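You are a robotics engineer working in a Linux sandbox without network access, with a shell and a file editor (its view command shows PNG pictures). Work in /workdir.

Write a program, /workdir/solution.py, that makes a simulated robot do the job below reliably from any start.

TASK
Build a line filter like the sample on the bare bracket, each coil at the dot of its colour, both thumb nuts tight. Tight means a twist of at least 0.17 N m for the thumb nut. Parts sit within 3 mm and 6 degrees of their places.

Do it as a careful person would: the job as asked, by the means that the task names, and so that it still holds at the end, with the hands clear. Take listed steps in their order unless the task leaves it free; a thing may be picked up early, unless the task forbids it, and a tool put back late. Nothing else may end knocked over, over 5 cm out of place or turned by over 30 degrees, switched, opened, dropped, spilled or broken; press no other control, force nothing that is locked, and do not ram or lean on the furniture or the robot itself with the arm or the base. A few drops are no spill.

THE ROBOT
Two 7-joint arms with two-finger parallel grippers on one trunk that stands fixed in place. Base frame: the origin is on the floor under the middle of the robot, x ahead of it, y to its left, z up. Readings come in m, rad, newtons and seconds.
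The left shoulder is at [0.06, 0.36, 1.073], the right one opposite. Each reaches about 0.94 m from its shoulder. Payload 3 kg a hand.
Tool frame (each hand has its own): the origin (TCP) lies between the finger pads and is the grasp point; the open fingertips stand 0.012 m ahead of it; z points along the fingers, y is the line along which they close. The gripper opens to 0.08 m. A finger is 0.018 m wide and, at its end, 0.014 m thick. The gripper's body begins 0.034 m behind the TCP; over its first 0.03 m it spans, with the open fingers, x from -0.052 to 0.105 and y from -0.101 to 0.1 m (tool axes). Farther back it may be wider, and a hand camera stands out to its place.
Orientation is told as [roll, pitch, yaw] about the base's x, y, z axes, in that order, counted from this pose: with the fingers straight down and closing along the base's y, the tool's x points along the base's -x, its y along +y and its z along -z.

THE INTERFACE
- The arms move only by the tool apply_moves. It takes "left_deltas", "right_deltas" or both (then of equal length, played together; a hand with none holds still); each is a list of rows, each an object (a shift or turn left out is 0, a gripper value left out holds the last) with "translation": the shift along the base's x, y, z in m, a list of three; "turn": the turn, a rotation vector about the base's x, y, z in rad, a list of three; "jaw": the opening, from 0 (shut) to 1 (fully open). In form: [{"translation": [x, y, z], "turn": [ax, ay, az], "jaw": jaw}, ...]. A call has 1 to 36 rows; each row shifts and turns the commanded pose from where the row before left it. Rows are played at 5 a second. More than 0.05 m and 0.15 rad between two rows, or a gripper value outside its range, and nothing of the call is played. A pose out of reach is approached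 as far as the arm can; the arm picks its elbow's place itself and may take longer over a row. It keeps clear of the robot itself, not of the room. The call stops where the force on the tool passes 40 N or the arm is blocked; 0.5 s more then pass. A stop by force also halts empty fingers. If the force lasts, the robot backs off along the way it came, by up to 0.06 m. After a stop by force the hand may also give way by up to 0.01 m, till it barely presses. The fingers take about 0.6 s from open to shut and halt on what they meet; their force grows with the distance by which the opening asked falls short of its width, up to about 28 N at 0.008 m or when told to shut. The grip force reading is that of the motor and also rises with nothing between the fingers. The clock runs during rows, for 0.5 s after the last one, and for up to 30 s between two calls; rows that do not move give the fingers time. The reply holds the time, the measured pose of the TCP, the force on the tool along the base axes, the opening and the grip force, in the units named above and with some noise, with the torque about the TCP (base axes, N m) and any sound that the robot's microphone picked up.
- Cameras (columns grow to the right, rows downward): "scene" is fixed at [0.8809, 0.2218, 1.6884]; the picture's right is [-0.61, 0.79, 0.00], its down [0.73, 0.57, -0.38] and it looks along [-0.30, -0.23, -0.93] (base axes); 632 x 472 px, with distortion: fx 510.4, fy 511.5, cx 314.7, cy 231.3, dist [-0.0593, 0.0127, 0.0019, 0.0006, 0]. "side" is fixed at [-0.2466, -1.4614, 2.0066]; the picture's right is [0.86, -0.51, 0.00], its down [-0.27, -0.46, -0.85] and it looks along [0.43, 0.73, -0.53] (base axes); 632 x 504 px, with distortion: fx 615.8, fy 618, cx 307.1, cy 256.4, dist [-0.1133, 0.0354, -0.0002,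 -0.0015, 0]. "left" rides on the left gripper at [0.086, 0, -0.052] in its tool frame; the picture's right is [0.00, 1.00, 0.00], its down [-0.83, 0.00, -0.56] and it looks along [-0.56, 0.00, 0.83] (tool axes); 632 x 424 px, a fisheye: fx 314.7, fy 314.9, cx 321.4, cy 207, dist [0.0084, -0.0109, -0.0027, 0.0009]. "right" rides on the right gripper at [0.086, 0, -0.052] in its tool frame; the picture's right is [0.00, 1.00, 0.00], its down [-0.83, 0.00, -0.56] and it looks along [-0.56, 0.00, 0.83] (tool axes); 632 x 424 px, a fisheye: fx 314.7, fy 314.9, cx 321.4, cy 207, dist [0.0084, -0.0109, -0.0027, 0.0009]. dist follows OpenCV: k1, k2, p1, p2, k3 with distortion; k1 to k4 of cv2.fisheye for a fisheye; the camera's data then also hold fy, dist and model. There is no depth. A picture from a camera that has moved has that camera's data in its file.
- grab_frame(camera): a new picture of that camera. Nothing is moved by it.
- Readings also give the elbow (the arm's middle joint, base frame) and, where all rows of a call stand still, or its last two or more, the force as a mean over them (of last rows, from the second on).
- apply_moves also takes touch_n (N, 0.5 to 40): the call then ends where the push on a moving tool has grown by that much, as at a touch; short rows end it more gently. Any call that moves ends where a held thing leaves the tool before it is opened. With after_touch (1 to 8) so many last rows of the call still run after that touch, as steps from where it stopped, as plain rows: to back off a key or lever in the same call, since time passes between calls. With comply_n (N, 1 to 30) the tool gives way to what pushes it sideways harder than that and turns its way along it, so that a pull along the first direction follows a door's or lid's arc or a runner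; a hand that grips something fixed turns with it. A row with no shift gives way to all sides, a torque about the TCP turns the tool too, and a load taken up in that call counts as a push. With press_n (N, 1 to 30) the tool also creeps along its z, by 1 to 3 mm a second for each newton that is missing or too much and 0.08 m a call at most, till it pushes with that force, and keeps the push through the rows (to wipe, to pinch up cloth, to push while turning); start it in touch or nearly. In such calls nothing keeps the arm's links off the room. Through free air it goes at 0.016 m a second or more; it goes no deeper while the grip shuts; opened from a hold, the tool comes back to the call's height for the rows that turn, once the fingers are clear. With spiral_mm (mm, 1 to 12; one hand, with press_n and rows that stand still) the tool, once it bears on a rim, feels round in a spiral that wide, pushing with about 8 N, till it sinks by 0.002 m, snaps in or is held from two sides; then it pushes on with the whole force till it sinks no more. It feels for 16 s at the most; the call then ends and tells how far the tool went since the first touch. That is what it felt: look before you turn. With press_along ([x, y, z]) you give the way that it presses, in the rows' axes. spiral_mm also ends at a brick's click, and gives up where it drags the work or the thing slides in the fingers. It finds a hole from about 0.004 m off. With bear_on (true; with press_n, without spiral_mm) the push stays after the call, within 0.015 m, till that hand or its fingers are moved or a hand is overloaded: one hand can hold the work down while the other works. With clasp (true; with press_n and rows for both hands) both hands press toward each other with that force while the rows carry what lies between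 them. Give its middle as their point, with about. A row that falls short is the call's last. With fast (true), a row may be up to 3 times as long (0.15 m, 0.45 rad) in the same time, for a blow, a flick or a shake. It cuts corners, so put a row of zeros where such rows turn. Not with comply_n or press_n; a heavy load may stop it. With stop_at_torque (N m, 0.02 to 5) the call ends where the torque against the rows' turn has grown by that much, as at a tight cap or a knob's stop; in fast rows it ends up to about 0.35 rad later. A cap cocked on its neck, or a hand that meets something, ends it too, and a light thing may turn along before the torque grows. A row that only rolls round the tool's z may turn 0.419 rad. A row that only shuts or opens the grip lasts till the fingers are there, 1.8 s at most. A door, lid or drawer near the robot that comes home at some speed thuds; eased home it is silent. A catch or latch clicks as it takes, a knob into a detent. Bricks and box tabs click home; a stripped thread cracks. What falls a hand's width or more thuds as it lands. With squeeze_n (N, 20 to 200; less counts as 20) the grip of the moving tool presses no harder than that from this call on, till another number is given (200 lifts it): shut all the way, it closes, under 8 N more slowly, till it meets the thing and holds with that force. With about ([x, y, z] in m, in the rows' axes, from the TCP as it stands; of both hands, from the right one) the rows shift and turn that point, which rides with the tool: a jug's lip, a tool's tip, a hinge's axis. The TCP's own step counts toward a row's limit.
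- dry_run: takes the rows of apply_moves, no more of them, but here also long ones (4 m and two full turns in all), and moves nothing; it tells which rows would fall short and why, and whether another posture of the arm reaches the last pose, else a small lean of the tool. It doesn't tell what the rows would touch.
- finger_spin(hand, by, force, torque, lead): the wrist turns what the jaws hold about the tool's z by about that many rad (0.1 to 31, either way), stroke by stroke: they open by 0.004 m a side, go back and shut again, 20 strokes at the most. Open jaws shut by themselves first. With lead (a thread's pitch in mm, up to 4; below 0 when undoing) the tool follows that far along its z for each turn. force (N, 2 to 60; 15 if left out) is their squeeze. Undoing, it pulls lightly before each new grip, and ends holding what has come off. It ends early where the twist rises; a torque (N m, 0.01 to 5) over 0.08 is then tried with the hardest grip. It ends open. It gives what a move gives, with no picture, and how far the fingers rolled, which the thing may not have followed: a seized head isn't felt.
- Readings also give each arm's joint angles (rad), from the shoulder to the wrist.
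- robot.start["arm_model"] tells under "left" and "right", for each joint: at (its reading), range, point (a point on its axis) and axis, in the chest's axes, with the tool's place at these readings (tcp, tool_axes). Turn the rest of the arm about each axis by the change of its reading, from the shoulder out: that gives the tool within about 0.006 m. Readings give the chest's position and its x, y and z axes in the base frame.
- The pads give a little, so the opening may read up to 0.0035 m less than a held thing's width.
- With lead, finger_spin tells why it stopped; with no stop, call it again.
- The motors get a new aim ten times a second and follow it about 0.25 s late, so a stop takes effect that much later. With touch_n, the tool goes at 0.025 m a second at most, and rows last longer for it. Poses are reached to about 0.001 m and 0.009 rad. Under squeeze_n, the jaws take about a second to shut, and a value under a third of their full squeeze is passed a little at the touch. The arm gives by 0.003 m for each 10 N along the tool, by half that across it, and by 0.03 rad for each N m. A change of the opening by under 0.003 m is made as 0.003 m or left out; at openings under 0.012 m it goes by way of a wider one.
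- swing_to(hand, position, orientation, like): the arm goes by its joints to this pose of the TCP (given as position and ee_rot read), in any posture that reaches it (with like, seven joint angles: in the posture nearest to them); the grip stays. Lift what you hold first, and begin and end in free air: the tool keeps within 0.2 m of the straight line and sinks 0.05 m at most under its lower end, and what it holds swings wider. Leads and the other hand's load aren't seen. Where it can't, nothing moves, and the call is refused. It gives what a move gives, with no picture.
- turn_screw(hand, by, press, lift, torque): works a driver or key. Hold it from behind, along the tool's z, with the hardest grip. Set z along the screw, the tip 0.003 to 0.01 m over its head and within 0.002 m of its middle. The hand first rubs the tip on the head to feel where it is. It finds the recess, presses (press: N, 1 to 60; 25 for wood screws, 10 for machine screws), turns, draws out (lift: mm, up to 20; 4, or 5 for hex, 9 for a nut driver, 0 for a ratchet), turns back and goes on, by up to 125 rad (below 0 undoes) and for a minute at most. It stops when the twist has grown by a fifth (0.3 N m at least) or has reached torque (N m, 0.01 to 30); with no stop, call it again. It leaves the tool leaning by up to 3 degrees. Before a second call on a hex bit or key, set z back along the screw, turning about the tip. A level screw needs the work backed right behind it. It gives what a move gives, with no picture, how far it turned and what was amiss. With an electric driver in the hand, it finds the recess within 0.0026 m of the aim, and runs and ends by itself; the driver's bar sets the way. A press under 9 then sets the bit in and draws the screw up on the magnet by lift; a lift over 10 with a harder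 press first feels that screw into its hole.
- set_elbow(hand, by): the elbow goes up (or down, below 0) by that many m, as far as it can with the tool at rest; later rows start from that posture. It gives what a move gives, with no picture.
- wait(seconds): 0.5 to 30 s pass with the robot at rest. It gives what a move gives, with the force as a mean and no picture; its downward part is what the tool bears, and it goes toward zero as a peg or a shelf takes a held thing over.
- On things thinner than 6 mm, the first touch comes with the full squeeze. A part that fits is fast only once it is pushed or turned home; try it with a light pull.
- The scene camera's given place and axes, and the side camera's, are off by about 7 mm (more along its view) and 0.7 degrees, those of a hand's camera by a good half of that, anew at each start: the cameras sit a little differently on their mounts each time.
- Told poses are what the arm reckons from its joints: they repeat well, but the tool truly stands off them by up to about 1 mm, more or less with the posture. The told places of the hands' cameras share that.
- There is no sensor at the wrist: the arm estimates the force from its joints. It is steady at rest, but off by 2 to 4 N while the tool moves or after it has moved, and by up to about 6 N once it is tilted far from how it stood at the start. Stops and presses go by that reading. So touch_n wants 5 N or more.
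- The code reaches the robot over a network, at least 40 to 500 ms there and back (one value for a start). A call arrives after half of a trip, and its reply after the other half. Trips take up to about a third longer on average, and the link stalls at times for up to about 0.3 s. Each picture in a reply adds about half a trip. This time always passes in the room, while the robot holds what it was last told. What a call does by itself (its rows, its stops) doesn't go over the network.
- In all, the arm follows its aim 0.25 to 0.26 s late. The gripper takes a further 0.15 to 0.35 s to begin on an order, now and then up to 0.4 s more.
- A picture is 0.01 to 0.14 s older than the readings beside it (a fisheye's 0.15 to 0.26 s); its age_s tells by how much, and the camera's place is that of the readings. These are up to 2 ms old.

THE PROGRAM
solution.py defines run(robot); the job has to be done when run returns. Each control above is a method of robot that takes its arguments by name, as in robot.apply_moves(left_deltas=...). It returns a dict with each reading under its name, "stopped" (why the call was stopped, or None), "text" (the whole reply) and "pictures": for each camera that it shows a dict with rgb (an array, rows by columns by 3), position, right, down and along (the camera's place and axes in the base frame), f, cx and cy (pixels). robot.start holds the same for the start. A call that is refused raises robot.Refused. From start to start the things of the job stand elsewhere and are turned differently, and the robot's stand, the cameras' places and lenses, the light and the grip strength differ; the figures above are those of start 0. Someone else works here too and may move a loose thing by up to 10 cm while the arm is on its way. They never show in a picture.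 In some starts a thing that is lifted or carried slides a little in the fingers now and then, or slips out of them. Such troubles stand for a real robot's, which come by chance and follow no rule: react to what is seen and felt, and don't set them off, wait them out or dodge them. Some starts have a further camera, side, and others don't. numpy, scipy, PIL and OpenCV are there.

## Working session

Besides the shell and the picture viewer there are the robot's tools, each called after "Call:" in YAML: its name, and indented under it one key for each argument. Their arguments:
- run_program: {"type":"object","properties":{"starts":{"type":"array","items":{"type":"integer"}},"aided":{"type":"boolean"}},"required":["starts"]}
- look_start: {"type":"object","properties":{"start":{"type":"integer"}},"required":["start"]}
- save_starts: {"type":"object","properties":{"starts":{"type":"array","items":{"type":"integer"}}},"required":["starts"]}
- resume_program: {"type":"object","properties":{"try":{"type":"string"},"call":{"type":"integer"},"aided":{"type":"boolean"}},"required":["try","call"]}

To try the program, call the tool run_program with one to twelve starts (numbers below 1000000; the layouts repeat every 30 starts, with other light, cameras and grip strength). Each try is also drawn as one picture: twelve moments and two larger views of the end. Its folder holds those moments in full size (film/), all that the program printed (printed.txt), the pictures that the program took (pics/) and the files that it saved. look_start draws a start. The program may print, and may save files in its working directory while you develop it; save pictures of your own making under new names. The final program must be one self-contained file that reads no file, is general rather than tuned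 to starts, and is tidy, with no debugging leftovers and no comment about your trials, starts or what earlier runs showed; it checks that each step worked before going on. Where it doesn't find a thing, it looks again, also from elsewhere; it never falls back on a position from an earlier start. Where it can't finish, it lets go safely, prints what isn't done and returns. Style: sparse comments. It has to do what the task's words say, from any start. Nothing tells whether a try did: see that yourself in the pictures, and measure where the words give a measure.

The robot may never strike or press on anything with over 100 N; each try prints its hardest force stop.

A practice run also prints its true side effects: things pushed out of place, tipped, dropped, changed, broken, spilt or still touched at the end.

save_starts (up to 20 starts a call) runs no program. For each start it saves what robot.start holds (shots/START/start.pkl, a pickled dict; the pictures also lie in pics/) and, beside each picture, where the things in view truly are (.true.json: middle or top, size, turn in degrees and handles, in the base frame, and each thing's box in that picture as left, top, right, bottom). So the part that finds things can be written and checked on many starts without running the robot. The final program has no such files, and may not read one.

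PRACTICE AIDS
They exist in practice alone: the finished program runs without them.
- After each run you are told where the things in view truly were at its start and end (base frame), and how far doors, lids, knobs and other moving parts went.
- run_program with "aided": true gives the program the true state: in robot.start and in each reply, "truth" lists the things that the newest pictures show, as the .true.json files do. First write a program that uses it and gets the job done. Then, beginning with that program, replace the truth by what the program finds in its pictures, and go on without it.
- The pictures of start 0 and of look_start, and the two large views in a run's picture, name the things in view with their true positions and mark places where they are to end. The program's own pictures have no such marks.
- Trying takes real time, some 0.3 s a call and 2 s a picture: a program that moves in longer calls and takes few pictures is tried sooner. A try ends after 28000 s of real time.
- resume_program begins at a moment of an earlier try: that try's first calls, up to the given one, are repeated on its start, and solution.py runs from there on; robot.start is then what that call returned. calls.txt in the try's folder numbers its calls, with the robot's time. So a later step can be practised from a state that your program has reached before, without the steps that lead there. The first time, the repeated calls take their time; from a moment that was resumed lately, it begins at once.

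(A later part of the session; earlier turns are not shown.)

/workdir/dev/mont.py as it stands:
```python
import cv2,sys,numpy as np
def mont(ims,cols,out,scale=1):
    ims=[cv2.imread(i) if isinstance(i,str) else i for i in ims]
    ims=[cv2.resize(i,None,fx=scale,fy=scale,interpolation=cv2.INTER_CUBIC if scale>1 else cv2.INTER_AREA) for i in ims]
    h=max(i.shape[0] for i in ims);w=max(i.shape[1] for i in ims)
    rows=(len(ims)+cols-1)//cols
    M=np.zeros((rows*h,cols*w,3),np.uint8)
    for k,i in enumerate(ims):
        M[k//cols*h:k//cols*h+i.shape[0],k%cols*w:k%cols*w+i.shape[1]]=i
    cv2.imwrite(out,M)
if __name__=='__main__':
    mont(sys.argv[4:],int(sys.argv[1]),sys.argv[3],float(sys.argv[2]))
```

View /workdir/dev/v.png

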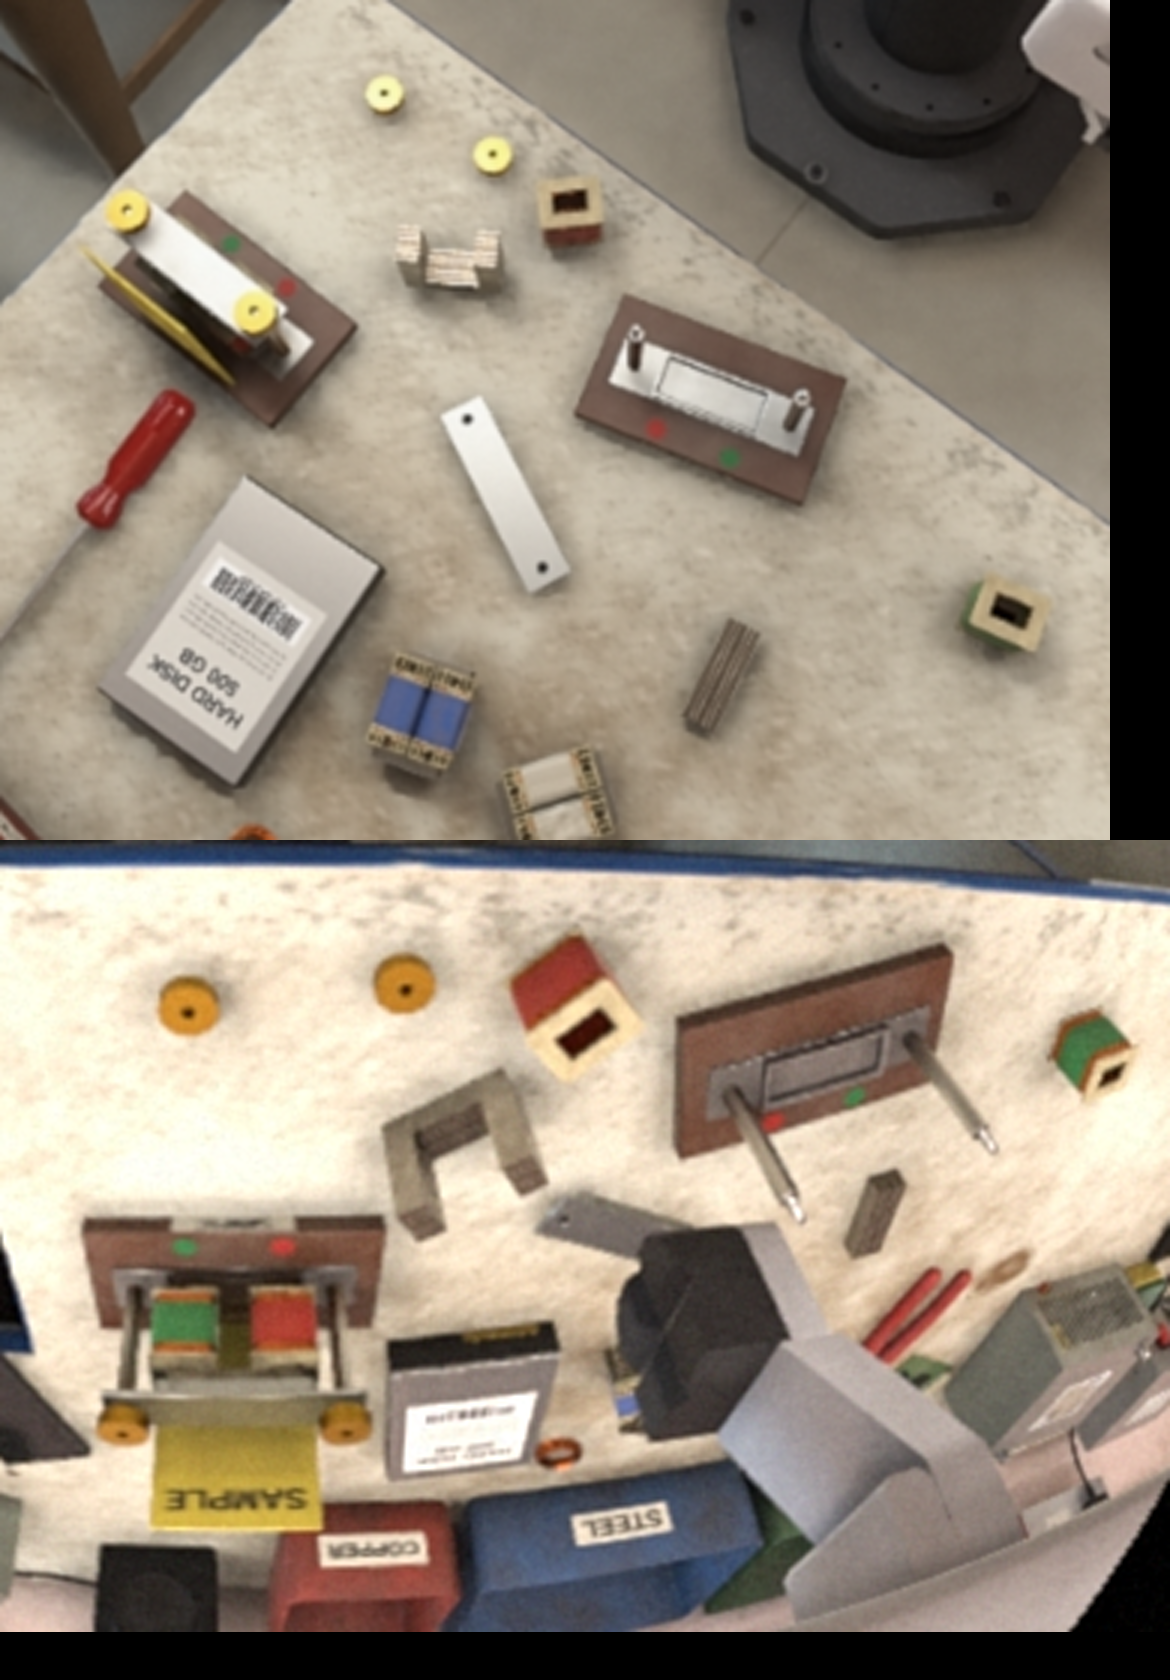

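```bash
cd /workdir; python3 dev/mont.py 3 0.85 dev/v.png $(for s in 1 2 3 4 7 10 13 19 24; do echo shots/$s/pics/000_scene.png; done); python3 dev/mont.py 3 0.85 dev/v2.png $(for s in 1 2 3 4 7 10 13 19 24; do echo shots/$s/pics/000_right.png; done)
python3 -c "
import pickle,json,glob,collections
import numpy as np
R=collections.defaultdict(list)
for s in range(40):
    d=pickle.load(open(f'shots/{s}/start.pkl','rb'))
    th={}
    for f in glob.glob(f'shots/{s}/pics/*.true.json'):
        for t in json.load(open(f))['things']:
            th[(t['name'],tuple(t['centre']))]=t
    for k,t in th.items(): R[k[0]].append(t['centre']+t['size']+[t['tilt']])
    if s in(0,30,1,31,2,32): print(s,[ (t['centre'],t['yaw']) for k,t in th.items() if k[0] in('filter bracket','laminated core')], d['left_position'],d['pictures']['scene']['position'], d['pictures']['left']['f'],d['pictures']['left']['rgb'].shape)
for k,v in R.items():
    v=np.array(v); print(k,len(v),v.min(0),v.max(0))
"
```

```text
0 [([0.668, 0.128, 0.81], 106.0), ([0.703, -0.052, 0.788], -56.0)] [0.5126, 0.2721, 1.0486] [0.8809 0.2218 1.6884] 314.7 (424, 632, 3)
1 [([0.606, 0.231, 0.81], -103.0), ([0.742, 0.304, 0.788], 2.0)] [0.4467, 0.3732, 1.0904] [0.25   0.1799 1.68  ] 314.7 (424, 632, 3)
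2 [([0.623, 0.17, 0.81], -178.0), ([0.652, 0.306, 0.788], -150.0)] [0.4693, 0.2691, 1.0731] [0.715  0.241  1.7315] 314.7 (424, 632, 3)
30 [([0.668, 0.128, 0.81], 106.0), ([0.703, -0.052, 0.788], -56.0)] [0.5554, 0.2547, 1.0534] [0.798  0.1    1.7268] 314.7 (424, 632, 3)
31 [([0.606, 0.232, 0.81], -103.0), ([0.742, 0.304, 0.788], 2.0)] [0.5483, 0.4269, 1.0573] [0.2717 0.1684 1.7023] 314.7 (424, 632, 3)
32 [([0.623, 0.17, 0.81], -178.0), ([0.652, 0.306, 0.788], -150.0)] [0.5982, 0.3559, 1.0611] [0.2441 0.0369 1.683 ] 314.7 (424, 632, 3)
filter bracket 40 [0.598 0.008 0.81  0.15  0.084 0.099 0.   ] [0.773 0.247 0.81  0.15  0.084 0.099 0.   ]
laminated core 40 [ 0.562 -0.105  0.788  0.062  0.022  0.056  0.   ] [0.884 0.396 0.788 0.062 0.022 0.056 0.   ]
laminated yoke 40 [ 0.59  -0.276  0.767  0.062  0.022  0.014  0.   ] [0.84  0.291 0.767 0.062 0.022 0.014 0.   ]
clamp strap 40 [ 0.67  -0.091  0.764  0.122  0.029  0.009  0.   ] [0.884 0.339 0.764 0.122 0.029 0.009 0.   ]
red filter coil 40 [ 0.57  -0.118  0.78   0.032  0.04   0.04   0.   ] [0.755 0.095 0.78  0.032 0.04  0.04  0.   ]
green filter coil 40 [0.584 0.091 0.78  0.032 0.04  0.04  0.   ] [0.86  0.433 0.78  0.032 0.04  0.04  0.   ]
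thumb nut 80 [ 0.567 -0.246  0.766  0.024  0.024  0.013  0.   ] [0.879 0.114 0.766 0.024 0.024 0.013 0.   ]
sample filter 32 [ 0.745 -0.253  0.827  0.15   0.084  0.135  0.   ] [ 0.864 -0.001  0.827  0.15   0.084  0.135  0.   ]
copper coil 43 [ 8.52e-01 -2.00e-03  7.78e-01  2.40e-02  3.60e-02  5.10e-02  9.00e+01] [9.73e-01 3.11e-01 7.78e-01 2.40e-02 3.60e-02 5.10e-02 9.00e+01]
choke core 25 [8.56e-01 8.00e-03 7.78e-01 3.90e-02 2.20e-02 5.10e-02 9.00e+01] [9.65e-01 3.03e-01 7.78e-01 3.90e-02 2.20e-02 5.10e-02 9.00e+01]
flat screwdriver 5 [ 0.933 -0.22   0.772  0.224  0.028  0.025  0.   ] [ 0.983 -0.02   0.772  0.224  0.028  0.025  0.   ]
mobile phone 6 [ 0.912 -0.356  0.765  0.072  0.145  0.011  0.   ] [ 0.962 -0.206  0.765  0.072  0.145  0.011  0.   ]
hard disk 1 [ 0.95  -0.005  0.773  0.102  0.147  0.026  0.   ] [ 0.95  -0.005  0.773  0.102  0.147  0.026  0.   ]
steel yoke 10 [8.81e-01 8.50e-02 7.78e-01 3.90e-02 2.20e-02 1.10e-02 9.00e+01] [9.81e-01 2.35e-01 7.78e-01 3.90e-02 2.20e-02 1.10e-02 9.00e+01]
pliers 5 [0.904 0.222 0.768 0.173 0.04  0.016 1.   ] [0.954 0.422 0.768 0.173 0.04  0.016 1.   ]
```

View /workdir/dev/v.png

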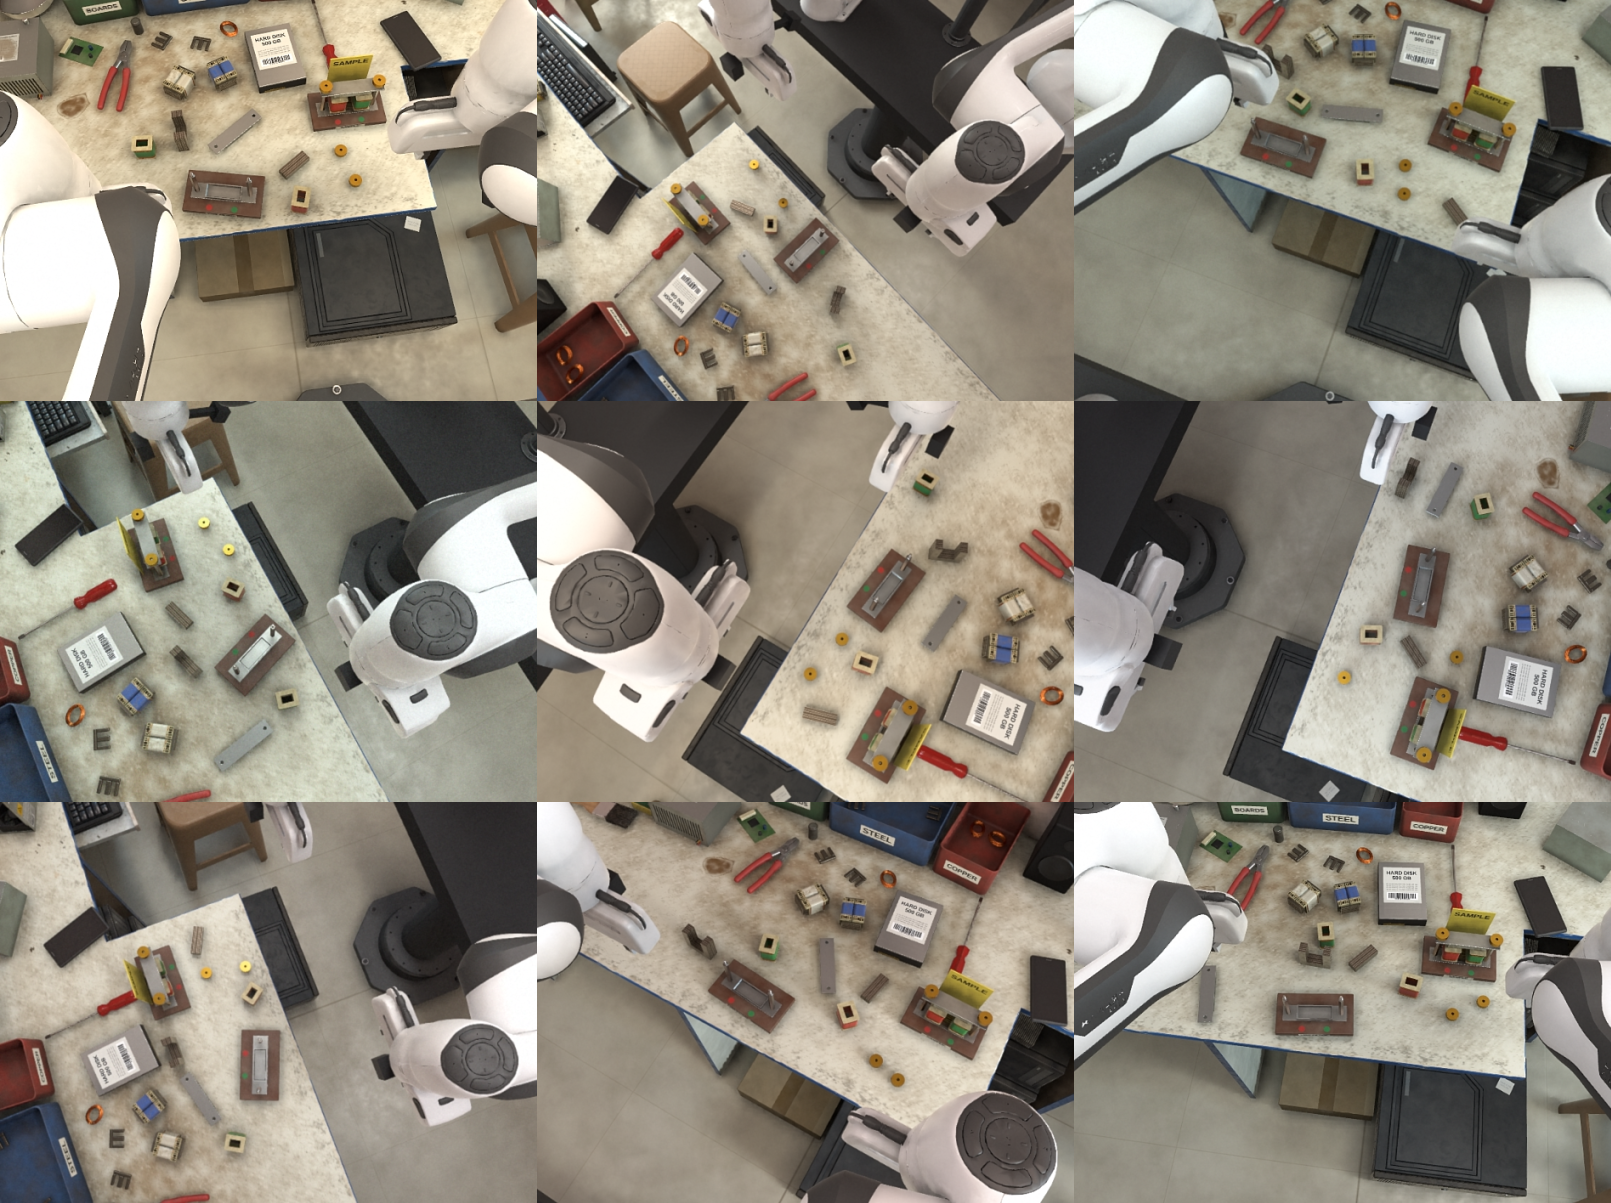

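View /workdir/dev/v2.png

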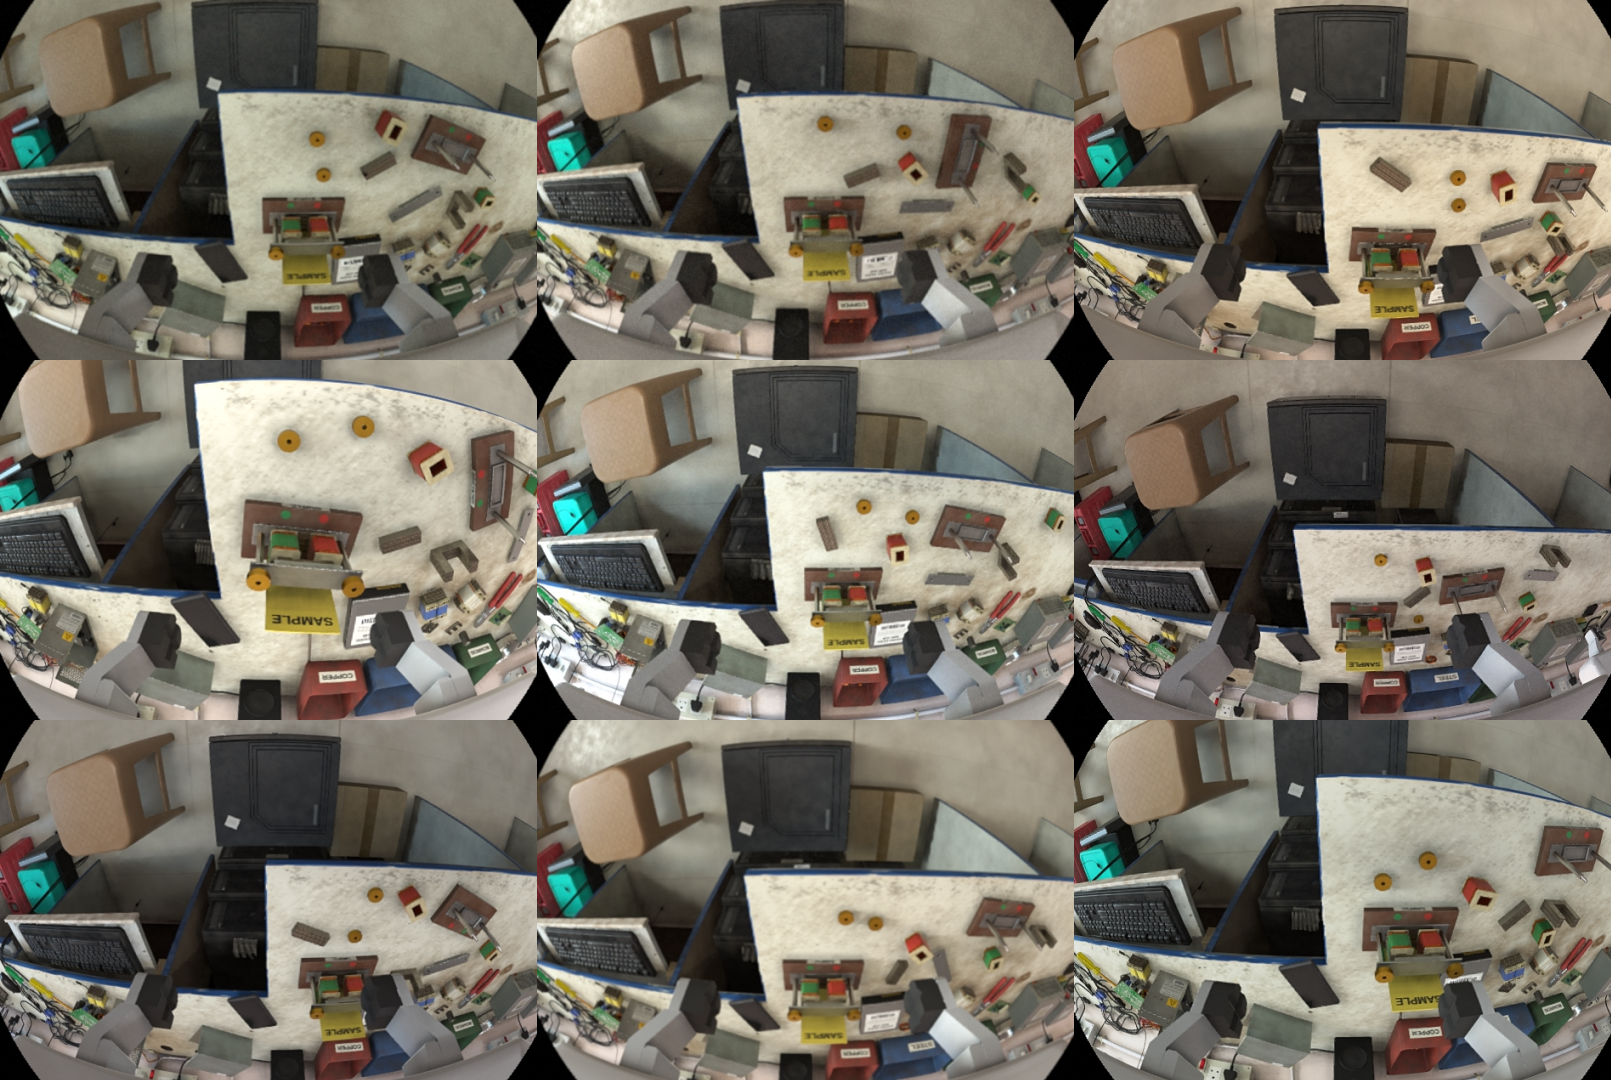

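```bash
cd /workdir; cat > solution.py <<'E'
import numpy as np, pickle, time, os
from scipy.spatial.transform import Rotation as Rot
R0=np.diag([-1.,1,-1])
class Arm:
    def __init__(s,robot,name):
        s.r=robot;s.n=name;s.read(robot.start)
    def read(s,d):
        s.d=d
        s.p=np.array(d[s.n+'_position']);s.R=Rot.from_euler('xyz',d[s.n+'_ee_rot']).as_matrix()@R0
    def go(s,p,R,jaw=None,**k):
        dp=np.array(p)-s.p; rv=Rot.from_matrix(R@s.R.T).as_rotvec()
        n=int(max(np.linalg.norm(dp)/0.04,np.linalg.norm(rv)/0.13))+1
        row={'translation':list(dp/n),'turn':list(rv/n)}
        if jaw is not None: row['jaw']=jaw
        t=time.time()
        d=s.r.apply_moves(**{s.n+'_deltas':[row]*n},**k)
        s.read(d)
        print('go',n,round(time.time()-t,2),d['time_s'],list(d['pictures']),np.round((s.p-p)*1000,1),np.round(Rot.from_matrix(R@s.R.T).as_rotvec()*1000,1),d['stopped'])
        return d
def ori(yaw,pitch=0,roll=0):
    return Rot.from_euler('xyz',[roll,pitch,yaw]).as_matrix()@R0
def run(robot):
    print(os.getcwd(), [a for a in dir(robot) if a[0]!='_'])
    T=robot.start['truth']; print(type(T), str(T)[:300])
    L=Arm(robot,'left');R=Arm(robot,'right')
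    log=[]
    def snap(a,tag):
        t=time.time();g=robot.grab_frame(camera=a.n); print('grab',time.time()-t,list(g), g['pictures'][a.n]['age_s'])
        log.append((tag,a.d,g))
    d=L.go([0.668,0.128,0.92],ori(np.radians(16)));print(d['text']);snap(L,'bracket')
    d=L.go([0.668,0.128,0.88],ori(np.radians(16)));snap(L,'bracket')
    d=L.go([0.668,0.128,0.88],ori(np.radians(-74)));snap(L,'bracket')
    d=L.go([0.793,0.064,0.88],ori(np.radians(-24)));snap(L,'strap')
    d=L.go([0.796,0.231,0.82],ori(np.radians(-80)));snap(L,'yoke')
    d=L.go([0.72,0.342,0.90],ori(np.radians(0)));
    d=L.go([0.72,0.342,0.84],ori(np.radians(13)));snap(L,'green')
    d=L.go([0.55,0.4,1.05],ori(np.radians(0)));
    d=R.go([0.703,-0.052,0.93],ori(np.radians(34)));snap(R,'core')
    d=R.go([0.638,-0.168,0.93],ori(np.radians(0)));
    d=R.go([0.66,-0.168,0.82],ori(np.radians(0)));snap(R,'nut')
    d=R.go([0.66,-0.168,0.90],ori(np.radians(0)));
    d=R.go([0.70,-0.15,0.90],ori(np.radians(0),-0.6));snap(R,'sample')
    d=R.go([0.6,-0.15,1.0],ori(np.radians(0)));
    pickle.dump(log,open('log.pkl','wb'))
E
```

```text
(no output)
```

Call:
run_program:
  starts: [0]
  aided: true

```text
start 0: the program ran to its end; ended at 37 s after 23 calls; force stops 0; side effects: none; picture: runs/003_start0/film.png
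truly, at the start (base frame, m): filter bracket middle [0.668, 0.128, 0.81], turned 106.0 degrees; laminated core middle [0.703, -0.052, 0.788], turned -56.0 degrees; laminated yoke middle [0.796, 0.231, 0.767], turned 10.0 degrees; clamp strap middle [0.793, 0.064, 0.764], turned -114.0 degrees; red filter coil middle [0.629, -0.015, 0.78], turned 44.0 degrees; green filter coil middle [0.669, 0.342, 0.78], turned 13.0 degrees; thumb nut middle [0.627, -0.082, 0.766], turned 76.0 degrees; thumb nut middle [0.638, -0.168, 0.766], turned 42.0 degrees; sample filter middle [0.811, -0.15, 0.827], turned -89.0 degrees
truly, at the end (base frame, m): filter bracket middle [0.668, 0.128, 0.81], turned 106.0 degrees; laminated core middle [0.703, -0.052, 0.788], turned -56.0 degrees; laminated yoke middle [0.796, 0.231, 0.767], turned 10.0 degrees; clamp strap middle [0.793, 0.064, 0.764], turned -114.0 degrees; red filter coil middle [0.629, -0.015, 0.78], turned 44.0 degrees; green filter coil middle [0.669, 0.342, 0.78], turned 13.0 degrees; thumb nut middle [0.627, -0.082, 0.766], turned 76.0 degrees; thumb nut middle [0.638, -0.168, 0.766], turned 42.0 degrees; sample filter middle [0.811, -0.15, 0.827], turned -89.0 degrees; flat screwdriver middle [0.983, -0.12, 0.772], turned 5.0 degrees; hard disk middle [0.95, -0.005, 0.773], turned -84.0 degrees
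ize': [0.15, 0.084, 0.099], 'yaw': 106.0, 'tilt': 0, 'foot_top_z': [0.76, 0.859]}, {'name': 'laminated core', 'centre': [0.703, -0.052, 0.788], 'size': [0.062, 0.022, 0.056], 'yaw': -56.0, 'tilt': 0, 'foot_top_z': [0.76, 0.816]}, {'name':
go 7 1.37 2.2 [] [-0.2 -0.2 -0.3] [-1.4 -2.5  0.3] None
time_s: 2.2
left_position: [0.6678, 0.1278, 0.9197]
left_ee_rot: [0.002, 0.002, 0.279]
left_ft_force: [0.7, 0.7, 0.1]
left_moment: [-0.15, -0.1, -0.1]
left_finger_gap: 0.0799
left_gripper_force: 0.0
left_joint angles: [0.237, 0.483, 0.141, 1.805, -0.086, 0.862, 0.698]
left_elbow: [0.27, 0.297, 1.3151]
right_position: [0.4976, -0.144, 1.0274]
right_ee_rot: [0.002, -0.002, -0.002]
right_ft_force: [0.3, 2.3, -0.3]
right_moment: [-0.16, 0.09, 0.12]
right_finger_gap: 0.0799
right_gripper_force: 0.0
right_joint angles: [0.356, -0.126, 0.099, 2.335, 0.016, 0.93, 0.447]
right_elbow: [0.096, -0.3381, 1.397]
left joints allow a turn about the tool's z of: [4.712, -1.92]
chest position: [-0.0002, -0.0001, 1.073]
chest axes: [[1.0, -0.0001, 0.0003], [0.0001, 1.0, 0.0], [-0.0003, 0.0, 1.0]]
grab 1.9182090759277344 ['stopped', 'text', 'taken', 'truth', 'pictures'] 0.241
go 1 0.85 4.0 [] [-0.1 -0.2  0.5] [1.9 0.6 0.3] None
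grab 1.5581457614898682 ['stopped', 'text', 'taken', 'truth', 'pictures'] 0.249
go 13 2.57 8.2 [] [0.2 0.1 0. ] [0.  0.  1.5] None
grab 2.3870253562927246 ['stopped', 'text', 'taken', 'truth', 'pictures'] 0.252
go 7 2.38 11.4 [] [-0.4 -0.5 -0.2] [ 0.   0.  -4.9] None
grab 1.8115949630737305 ['stopped', 'text', 'taken', 'truth', 'pictures'] 0.227
go 8 2.71 14.6 [] [-0.2 -0.4 -0.3] [0.  0.  4.7] None
grab 2.2742698192596436 ['stopped', 'text', 'taken', 'truth', 'pictures'] 0.246
go 11 3.5 18.3 [] [-0.2 -0.1 -0.4] [ 2.  4. -3.] None
go 2 1.39 19.6 [] [0.1 0.4 1.3] [-1.5 -2.4 -0.1] None
grab 1.7498879432678223 ['stopped', 'text', 'taken', 'truth', 'pictures'] 0.229
go 7 2.52 22.6 [] [-0.6 -0.2 -0.4] [1. 5. 0.] None
go 7 2.07 24.9 [] [ 0.   0.5 -0.3] [0.  0.  0.4] None
grab 1.7796378135681152 ['stopped', 'text', 'taken', 'truth', 'pictures'] 0.179
go 5 2.91 28.2 [] [-0.1  1.   0.6] [ 0. -3. -3.] None
go 3 1.7 30.5 [] [-0.2 -0.8 -0.7] [ 0. -3. -2.] None
grab 2.1348772048950195 ['stopped', 'text', 'taken', 'truth', 'pictures'] 0.182
go 3 1.16 32.5 [] [ 0.2 -0.3 -0.2] [-5.  4.  7.] None
go 5 1.52 34.6 [] [0.1 0.7 0.7] [ 2.5 -3.  -3.3] None
grab 1.672769546508789 ['stopped', 'text', 'taken', 'truth', 'pictures'] 0.192
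go 5 1.44 37.1 [] [ 0.1 -0.1  0.1] [ 2. 10. -1.] None
```

```bash
cd /workdir; ls runs/003_start0 runs/003_start0/pics; head -5 runs/003_start0/calls.txt; head -3 runs/003_start0/printed.txt | cut -c1-300; python3 dev/mont.py 3 1 dev/v.png $(ls runs/003_start0/pics/*.png | grep -v 000_)
```

```text
runs/003_start0:
calls.txt
film
film.png
log.pkl
pics
printed.txt
solution.py

runs/003_start0/pics:
000_left.json
000_left.png
000_right.json
000_right.png
000_scene.json
000_scene.png
000_side.json
000_side.png
002_left.json
002_left.png
004_left.json
004_left.png
007_left.json
007_left.png
009_left.json
009_left.png
012_left.json
012_left.png
015_left.json
015_left.png
019_right.json
019_right.png
024_right.json
024_right.png
027_right.json
027_right.png
1 2.2 s apply_moves
2 2.6 s grab_frame
3 4.0 s apply_moves
4 4.4 s grab_frame
5 8.2 s apply_moves
/workdir/runs/003_start0 ['Refused', 'start']
<class 'list'> [{'name': 'filter bracket', 'centre': [0.668, 0.128, 0.81], 'size': [0.15, 0.084, 0.099], 'yaw': 106.0, 'tilt': 0, 'foot_top_z': [0.76, 0.859]}, {'name': 'laminated core', 'centre': [0.703, -0.052, 0.788], 'size': [0.062, 0.022, 0.056], 'yaw': -56.0, 'tilt': 0, 'foot_top_z': [0.76, 0.
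go 7 1.37 2.2 [] [-0.2 -0.2 -0.3] [-1.4 -2.5  0.3] None
```

View /workdir/dev/v.png

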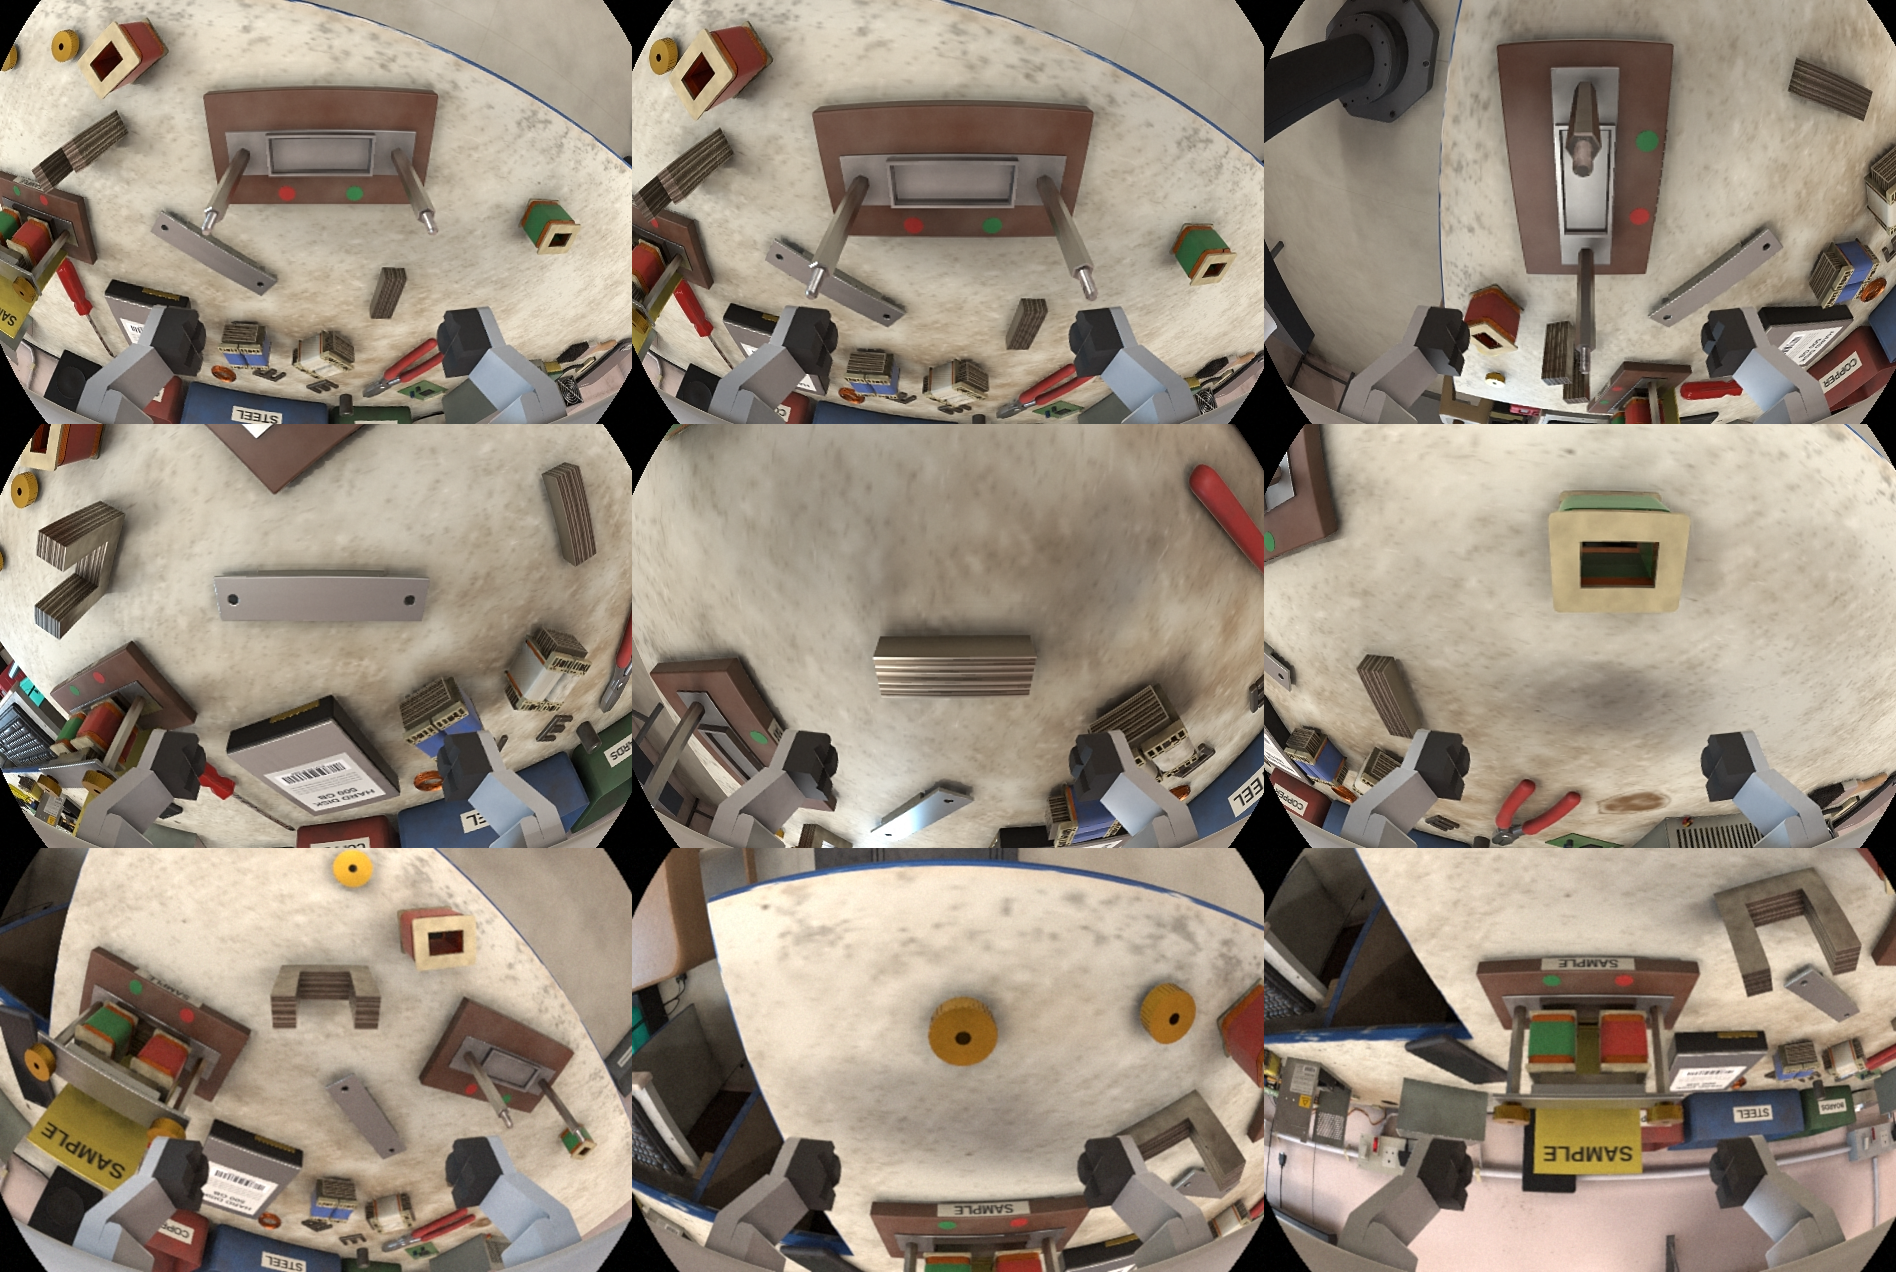

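```bash
cd /workdir; cat > dev/base.py <<'E'
import numpy as np, pickle, time, os
from scipy.spatial.transform import Rotation as Rot
R0=np.diag([-1.,1,-1])
CAM=np.array([0.086,0,-0.052])
class Arm:
    def __init__(s,robot,name,log):
        s.r=robot;s.n=name;s.read(robot.start);s.log=log
    def read(s,d):
        s.d=d
        s.p=np.array(d[s.n+'_position']);s.R=Rot.from_euler('xyz',d[s.n+'_ee_rot']).as_matrix()@R0
    def rows(s,p,R,jaw=None,step=0.04):
        dp=np.array(p)-s.p; rv=Rot.from_matrix(R@s.R.T).as_rotvec()
        n=int(max(np.linalg.norm(dp)/step,np.linalg.norm(rv)/0.14))+1
        row={'translation':list(dp/n),'turn':list(rv/n)}
        if jaw is not None: row['jaw']=jaw
        return [row]*n
    def call(s,rows,**k):
        d=s.r.apply_moves(**{s.n+'_deltas':rows},**k)
        s.read(d);return d
    def go(s,p,R=None,jaw=None,step=0.04,quiet=True,**k):
        if R is None: R=s.R
        d=s.call(s.rows(p,R,jaw,step),**k)
        if not quiet or d['stopped'] or np.linalg.norm(s.p-p)>0.003:
            print('go',d['time_s'],np.round((s.p-p)*1000,1),np.round(Rot.from_matrix(R@s.R.T).as_rotvec()*1000,1),d[s.n+'_ft_force'],d['stopped'])
        return d
    def snap(s,tag):
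        w=s.r.wait(seconds=0.5); s.read(w)
        g=s.r.grab_frame(camera=s.n)
        s.log.append(dict(tag=tag,hand=s.n,read=w,pic=g['pictures'][s.n],truth=g.get('truth'),text=g['text']))
def ori(yaw,pitch=0,roll=0):
    return Rot.from_euler('xyz',[roll,pitch,yaw]).as_matrix()@R0
def aim(target,dist,yaw,pitch):
    R=ori(yaw,pitch); al=R@np.array([-0.563,0,0.8265])
    return np.array(target)-dist*al-R@CAM,R
E
cat > solution.py <<'E'
import sys; sys.path.insert(0,'/workdir/dev')
from base import *
def run(robot):
    log=[]
    L=Arm(robot,'left',log);R=Arm(robot,'right',log)
    for tgt in ([0.76,0.05,0.78],[0.78,0.03,0.78],[0.80,0.03,0.78],[0.82,0.03,0.78]):
        d=robot.dry_run(left_deltas=L.rows(tgt,ori(0)))
        print(tgt,np.hypot(tgt[0]-0.06,tgt[1]-0.36),[k for k in d],d['text'])
    L.go([0.5,0.35,1.0],ori(0))
    for k in range(3): L.read(robot.wait(seconds=0.5)); print(L.p,L.d['left_ee_rot'])
    for k in range(6): L.call([{'translation':[0.0003,0,0]}]); print('small',L.p,L.d['left_ee_rot'])
    for k in range(4): L.call([{'translation':[0,0,0]}]); print('zero',L.p,L.d['left_ee_rot'])
    for k in range(4): L.call([{'turn':[0,0,0.003]}]); print('turn',L.p,L.d['left_ee_rot'])
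    for A,c in((L,[0.70,0.32,0.76]),(R,[0.68,-0.08,0.76])):
        for yaw,pitch,dist in((0,0.6,0.30),(0,0,0.30),(0.9,0.1,0.30),(1.5,0.4,0.28),(0,0.3,0.25),(-0.9,0.1,0.30),(-1.5,0.4,0.28),(0,-0.3,0.36)):
            A.go(*aim(c,dist,yaw,pitch));A.snap('cal')
        A.go([0.5,0.35 if A is L else -0.3,1.05],ori(0))
    R.go(*aim([0.5,0.12,1.08],0.30,np.pi/2,-0.97))
    for yaw in(0,-0.8,-np.pi/2,-np.pi):
        L.go([0.5,0.12,1.05],ori(yaw));R.snap('hand')
    L.go([0.5,0.12,1.05],ori(-np.pi/2),jaw=0.3);L.call([{'jaw':0.3}]);R.snap('hand')
    L.go([0.5,0.12,1.13],ori(-np.pi/2,0,0),jaw=0.3);R.snap('hand')
    print(log[-1]['text'])
    pickle.dump(log,open('log.pkl','wb'))
E
```

```text
(no output)
```

Call:
run_program:
  starts: [0]
  aided: true

```text
start 0: the program ran to its end; ended at 128 s after 92 calls; force stops 0; side effects: none; picture: runs/004_start0/film.png
truly, at the start (base frame, m): filter bracket middle [0.668, 0.128, 0.81], turned 106.0 degrees; laminated core middle [0.703, -0.052, 0.788], turned -56.0 degrees; laminated yoke middle [0.796, 0.231, 0.767], turned 10.0 degrees; clamp strap middle [0.793, 0.064, 0.764], turned -114.0 degrees; red filter coil middle [0.629, -0.015, 0.78], turned 44.0 degrees; green filter coil middle [0.669, 0.342, 0.78], turned 13.0 degrees; thumb nut middle [0.627, -0.082, 0.766], turned 76.0 degrees; thumb nut middle [0.638, -0.168, 0.766], turned 42.0 degrees; sample filter middle [0.811, -0.15, 0.827], turned -89.0 degrees
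truly, at the end (base frame, m): filter bracket middle [0.668, 0.128, 0.81], turned 106.0 degrees; laminated core middle [0.703, -0.052, 0.788], turned -56.0 degrees; laminated yoke middle [0.796, 0.231, 0.767], turned 10.0 degrees; clamp strap middle [0.793, 0.064, 0.764], turned -114.0 degrees; red filter coil middle [0.629, -0.015, 0.78], turned 44.0 degrees; green filter coil middle [0.669, 0.342, 0.78], turned 13.0 degrees; thumb nut middle [0.627, -0.082, 0.766], turned 76.0 degrees; thumb nut middle [0.638, -0.168, 0.766], turned 42.0 degrees
[0.76, 0.05, 0.78] 0.7655716818169281 ['stopped', 'text', 'every row is in reach', 'truth', 'pictures'] every row is in reach
[0.78, 0.03, 0.78] 0.7920227269466451 ['stopped', 'text', 'every row is in reach', 'truth', 'pictures'] every row is in reach
[0.8, 0.03, 0.78] 0.8102468759581859 ['stopped', 'text', 'left hand would fall short', 'truth', 'pictures'] left hand would fall short: row 12 (row 12: the arm is stretched; short by 0.01 m and 0.0 rad; no clear posture reaches the last pose from here; it does with the tool turned by [0.0, -0.524, 0.0] rad about the base axes)
[0.82, 0.03, 0.78] 0.8285529554590944 ['stopped', 'text', 'left hand would fall short', 'truth', 'pictures'] left hand would fall short: row 12 (row 12: the arm is stretched; short by 0.03 m and 0.0 rad; no clear posture reaches the last pose from here)
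[0.5    0.3497 1.0001] [0.0, 0.0, -0.002]
[0.5    0.3497 1.0001] [0.0, 0.0, -0.002]
[0.5    0.3497 1.0001] [0.0, 0.0, -0.002]
small [0.5    0.3497 1.0001] [0.0, 0.0, -0.002]
small [0.5007 0.3507 1.    ] [0.0, 0.0, -0.002]
small [0.5007 0.3506 1.0001] [0.0, 0.0, -0.002]
small [0.5007 0.3506 1.0001] [0.0, 0.0, -0.002]
small [0.5015 0.3496 0.9998] [0.0, 0.0, -0.002]
small [0.5015 0.3497 0.9999] [0.0, 0.0, -0.002]
zero [0.5015 0.3497 0.9999] [0.0, 0.0, -0.002]
zero [0.5015 0.3497 0.9999] [0.0, 0.0, -0.002]
zero [0.5015 0.3497 0.9999] [0.0, 0.0, -0.002]
zero [0.5015 0.3497 0.9999] [0.0, 0.0, -0.002]
turn [0.5015 0.3497 0.9999] [0.0, 0.0, -0.002]
turn [0.502  0.3505 1.    ] [0.0, 0.0, 0.007]
turn [0.502  0.3504 1.0001] [0.0, 0.0, 0.007]
turn [0.502  0.3504 1.0001] [0.0, 0.0, 0.016]
go 25.3 [-12.2   1.6   1.4] [ 1.7 30.  -0.1] [0.2, 0.4, -0.9] None
go 62.4 [-28.7  -7.8   6.3] [-2.5 75.   1.6] [1.1, 1.3, -1.4] None
taken
```

```bash
cd /workdir; cat > dev/show.py <<'E'
import pickle,sys,cv2,numpy as np
sys.path.insert(0,'/workdir/dev')
from mont import mont
log=pickle.load(open(sys.argv[1],'rb'))
idx=eval(sys.argv[2]); cols=int(sys.argv[3]); sc=float(sys.argv[4])
crop=eval(sys.argv[5]) if len(sys.argv)>5 else None
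ims=[]
for i in idx:
    im=np.ascontiguousarray(log[i]['pic']['rgb'][::-1,::-1,::-1])
    if crop: im=np.ascontiguousarray(im[crop[1]:crop[3],crop[0]:crop[2]])
    cv2.putText(im,f"{i} {log[i]['tag']}",(3,12),0,0.4,(255,0,255),1); ims.append(im)
mont(ims,cols,'/workdir/dev/v.png',sc)
E
python3 dev/show.py runs/004_start0/log.pkl "range(16,22)" 3 1
```

```text
(no output)
```

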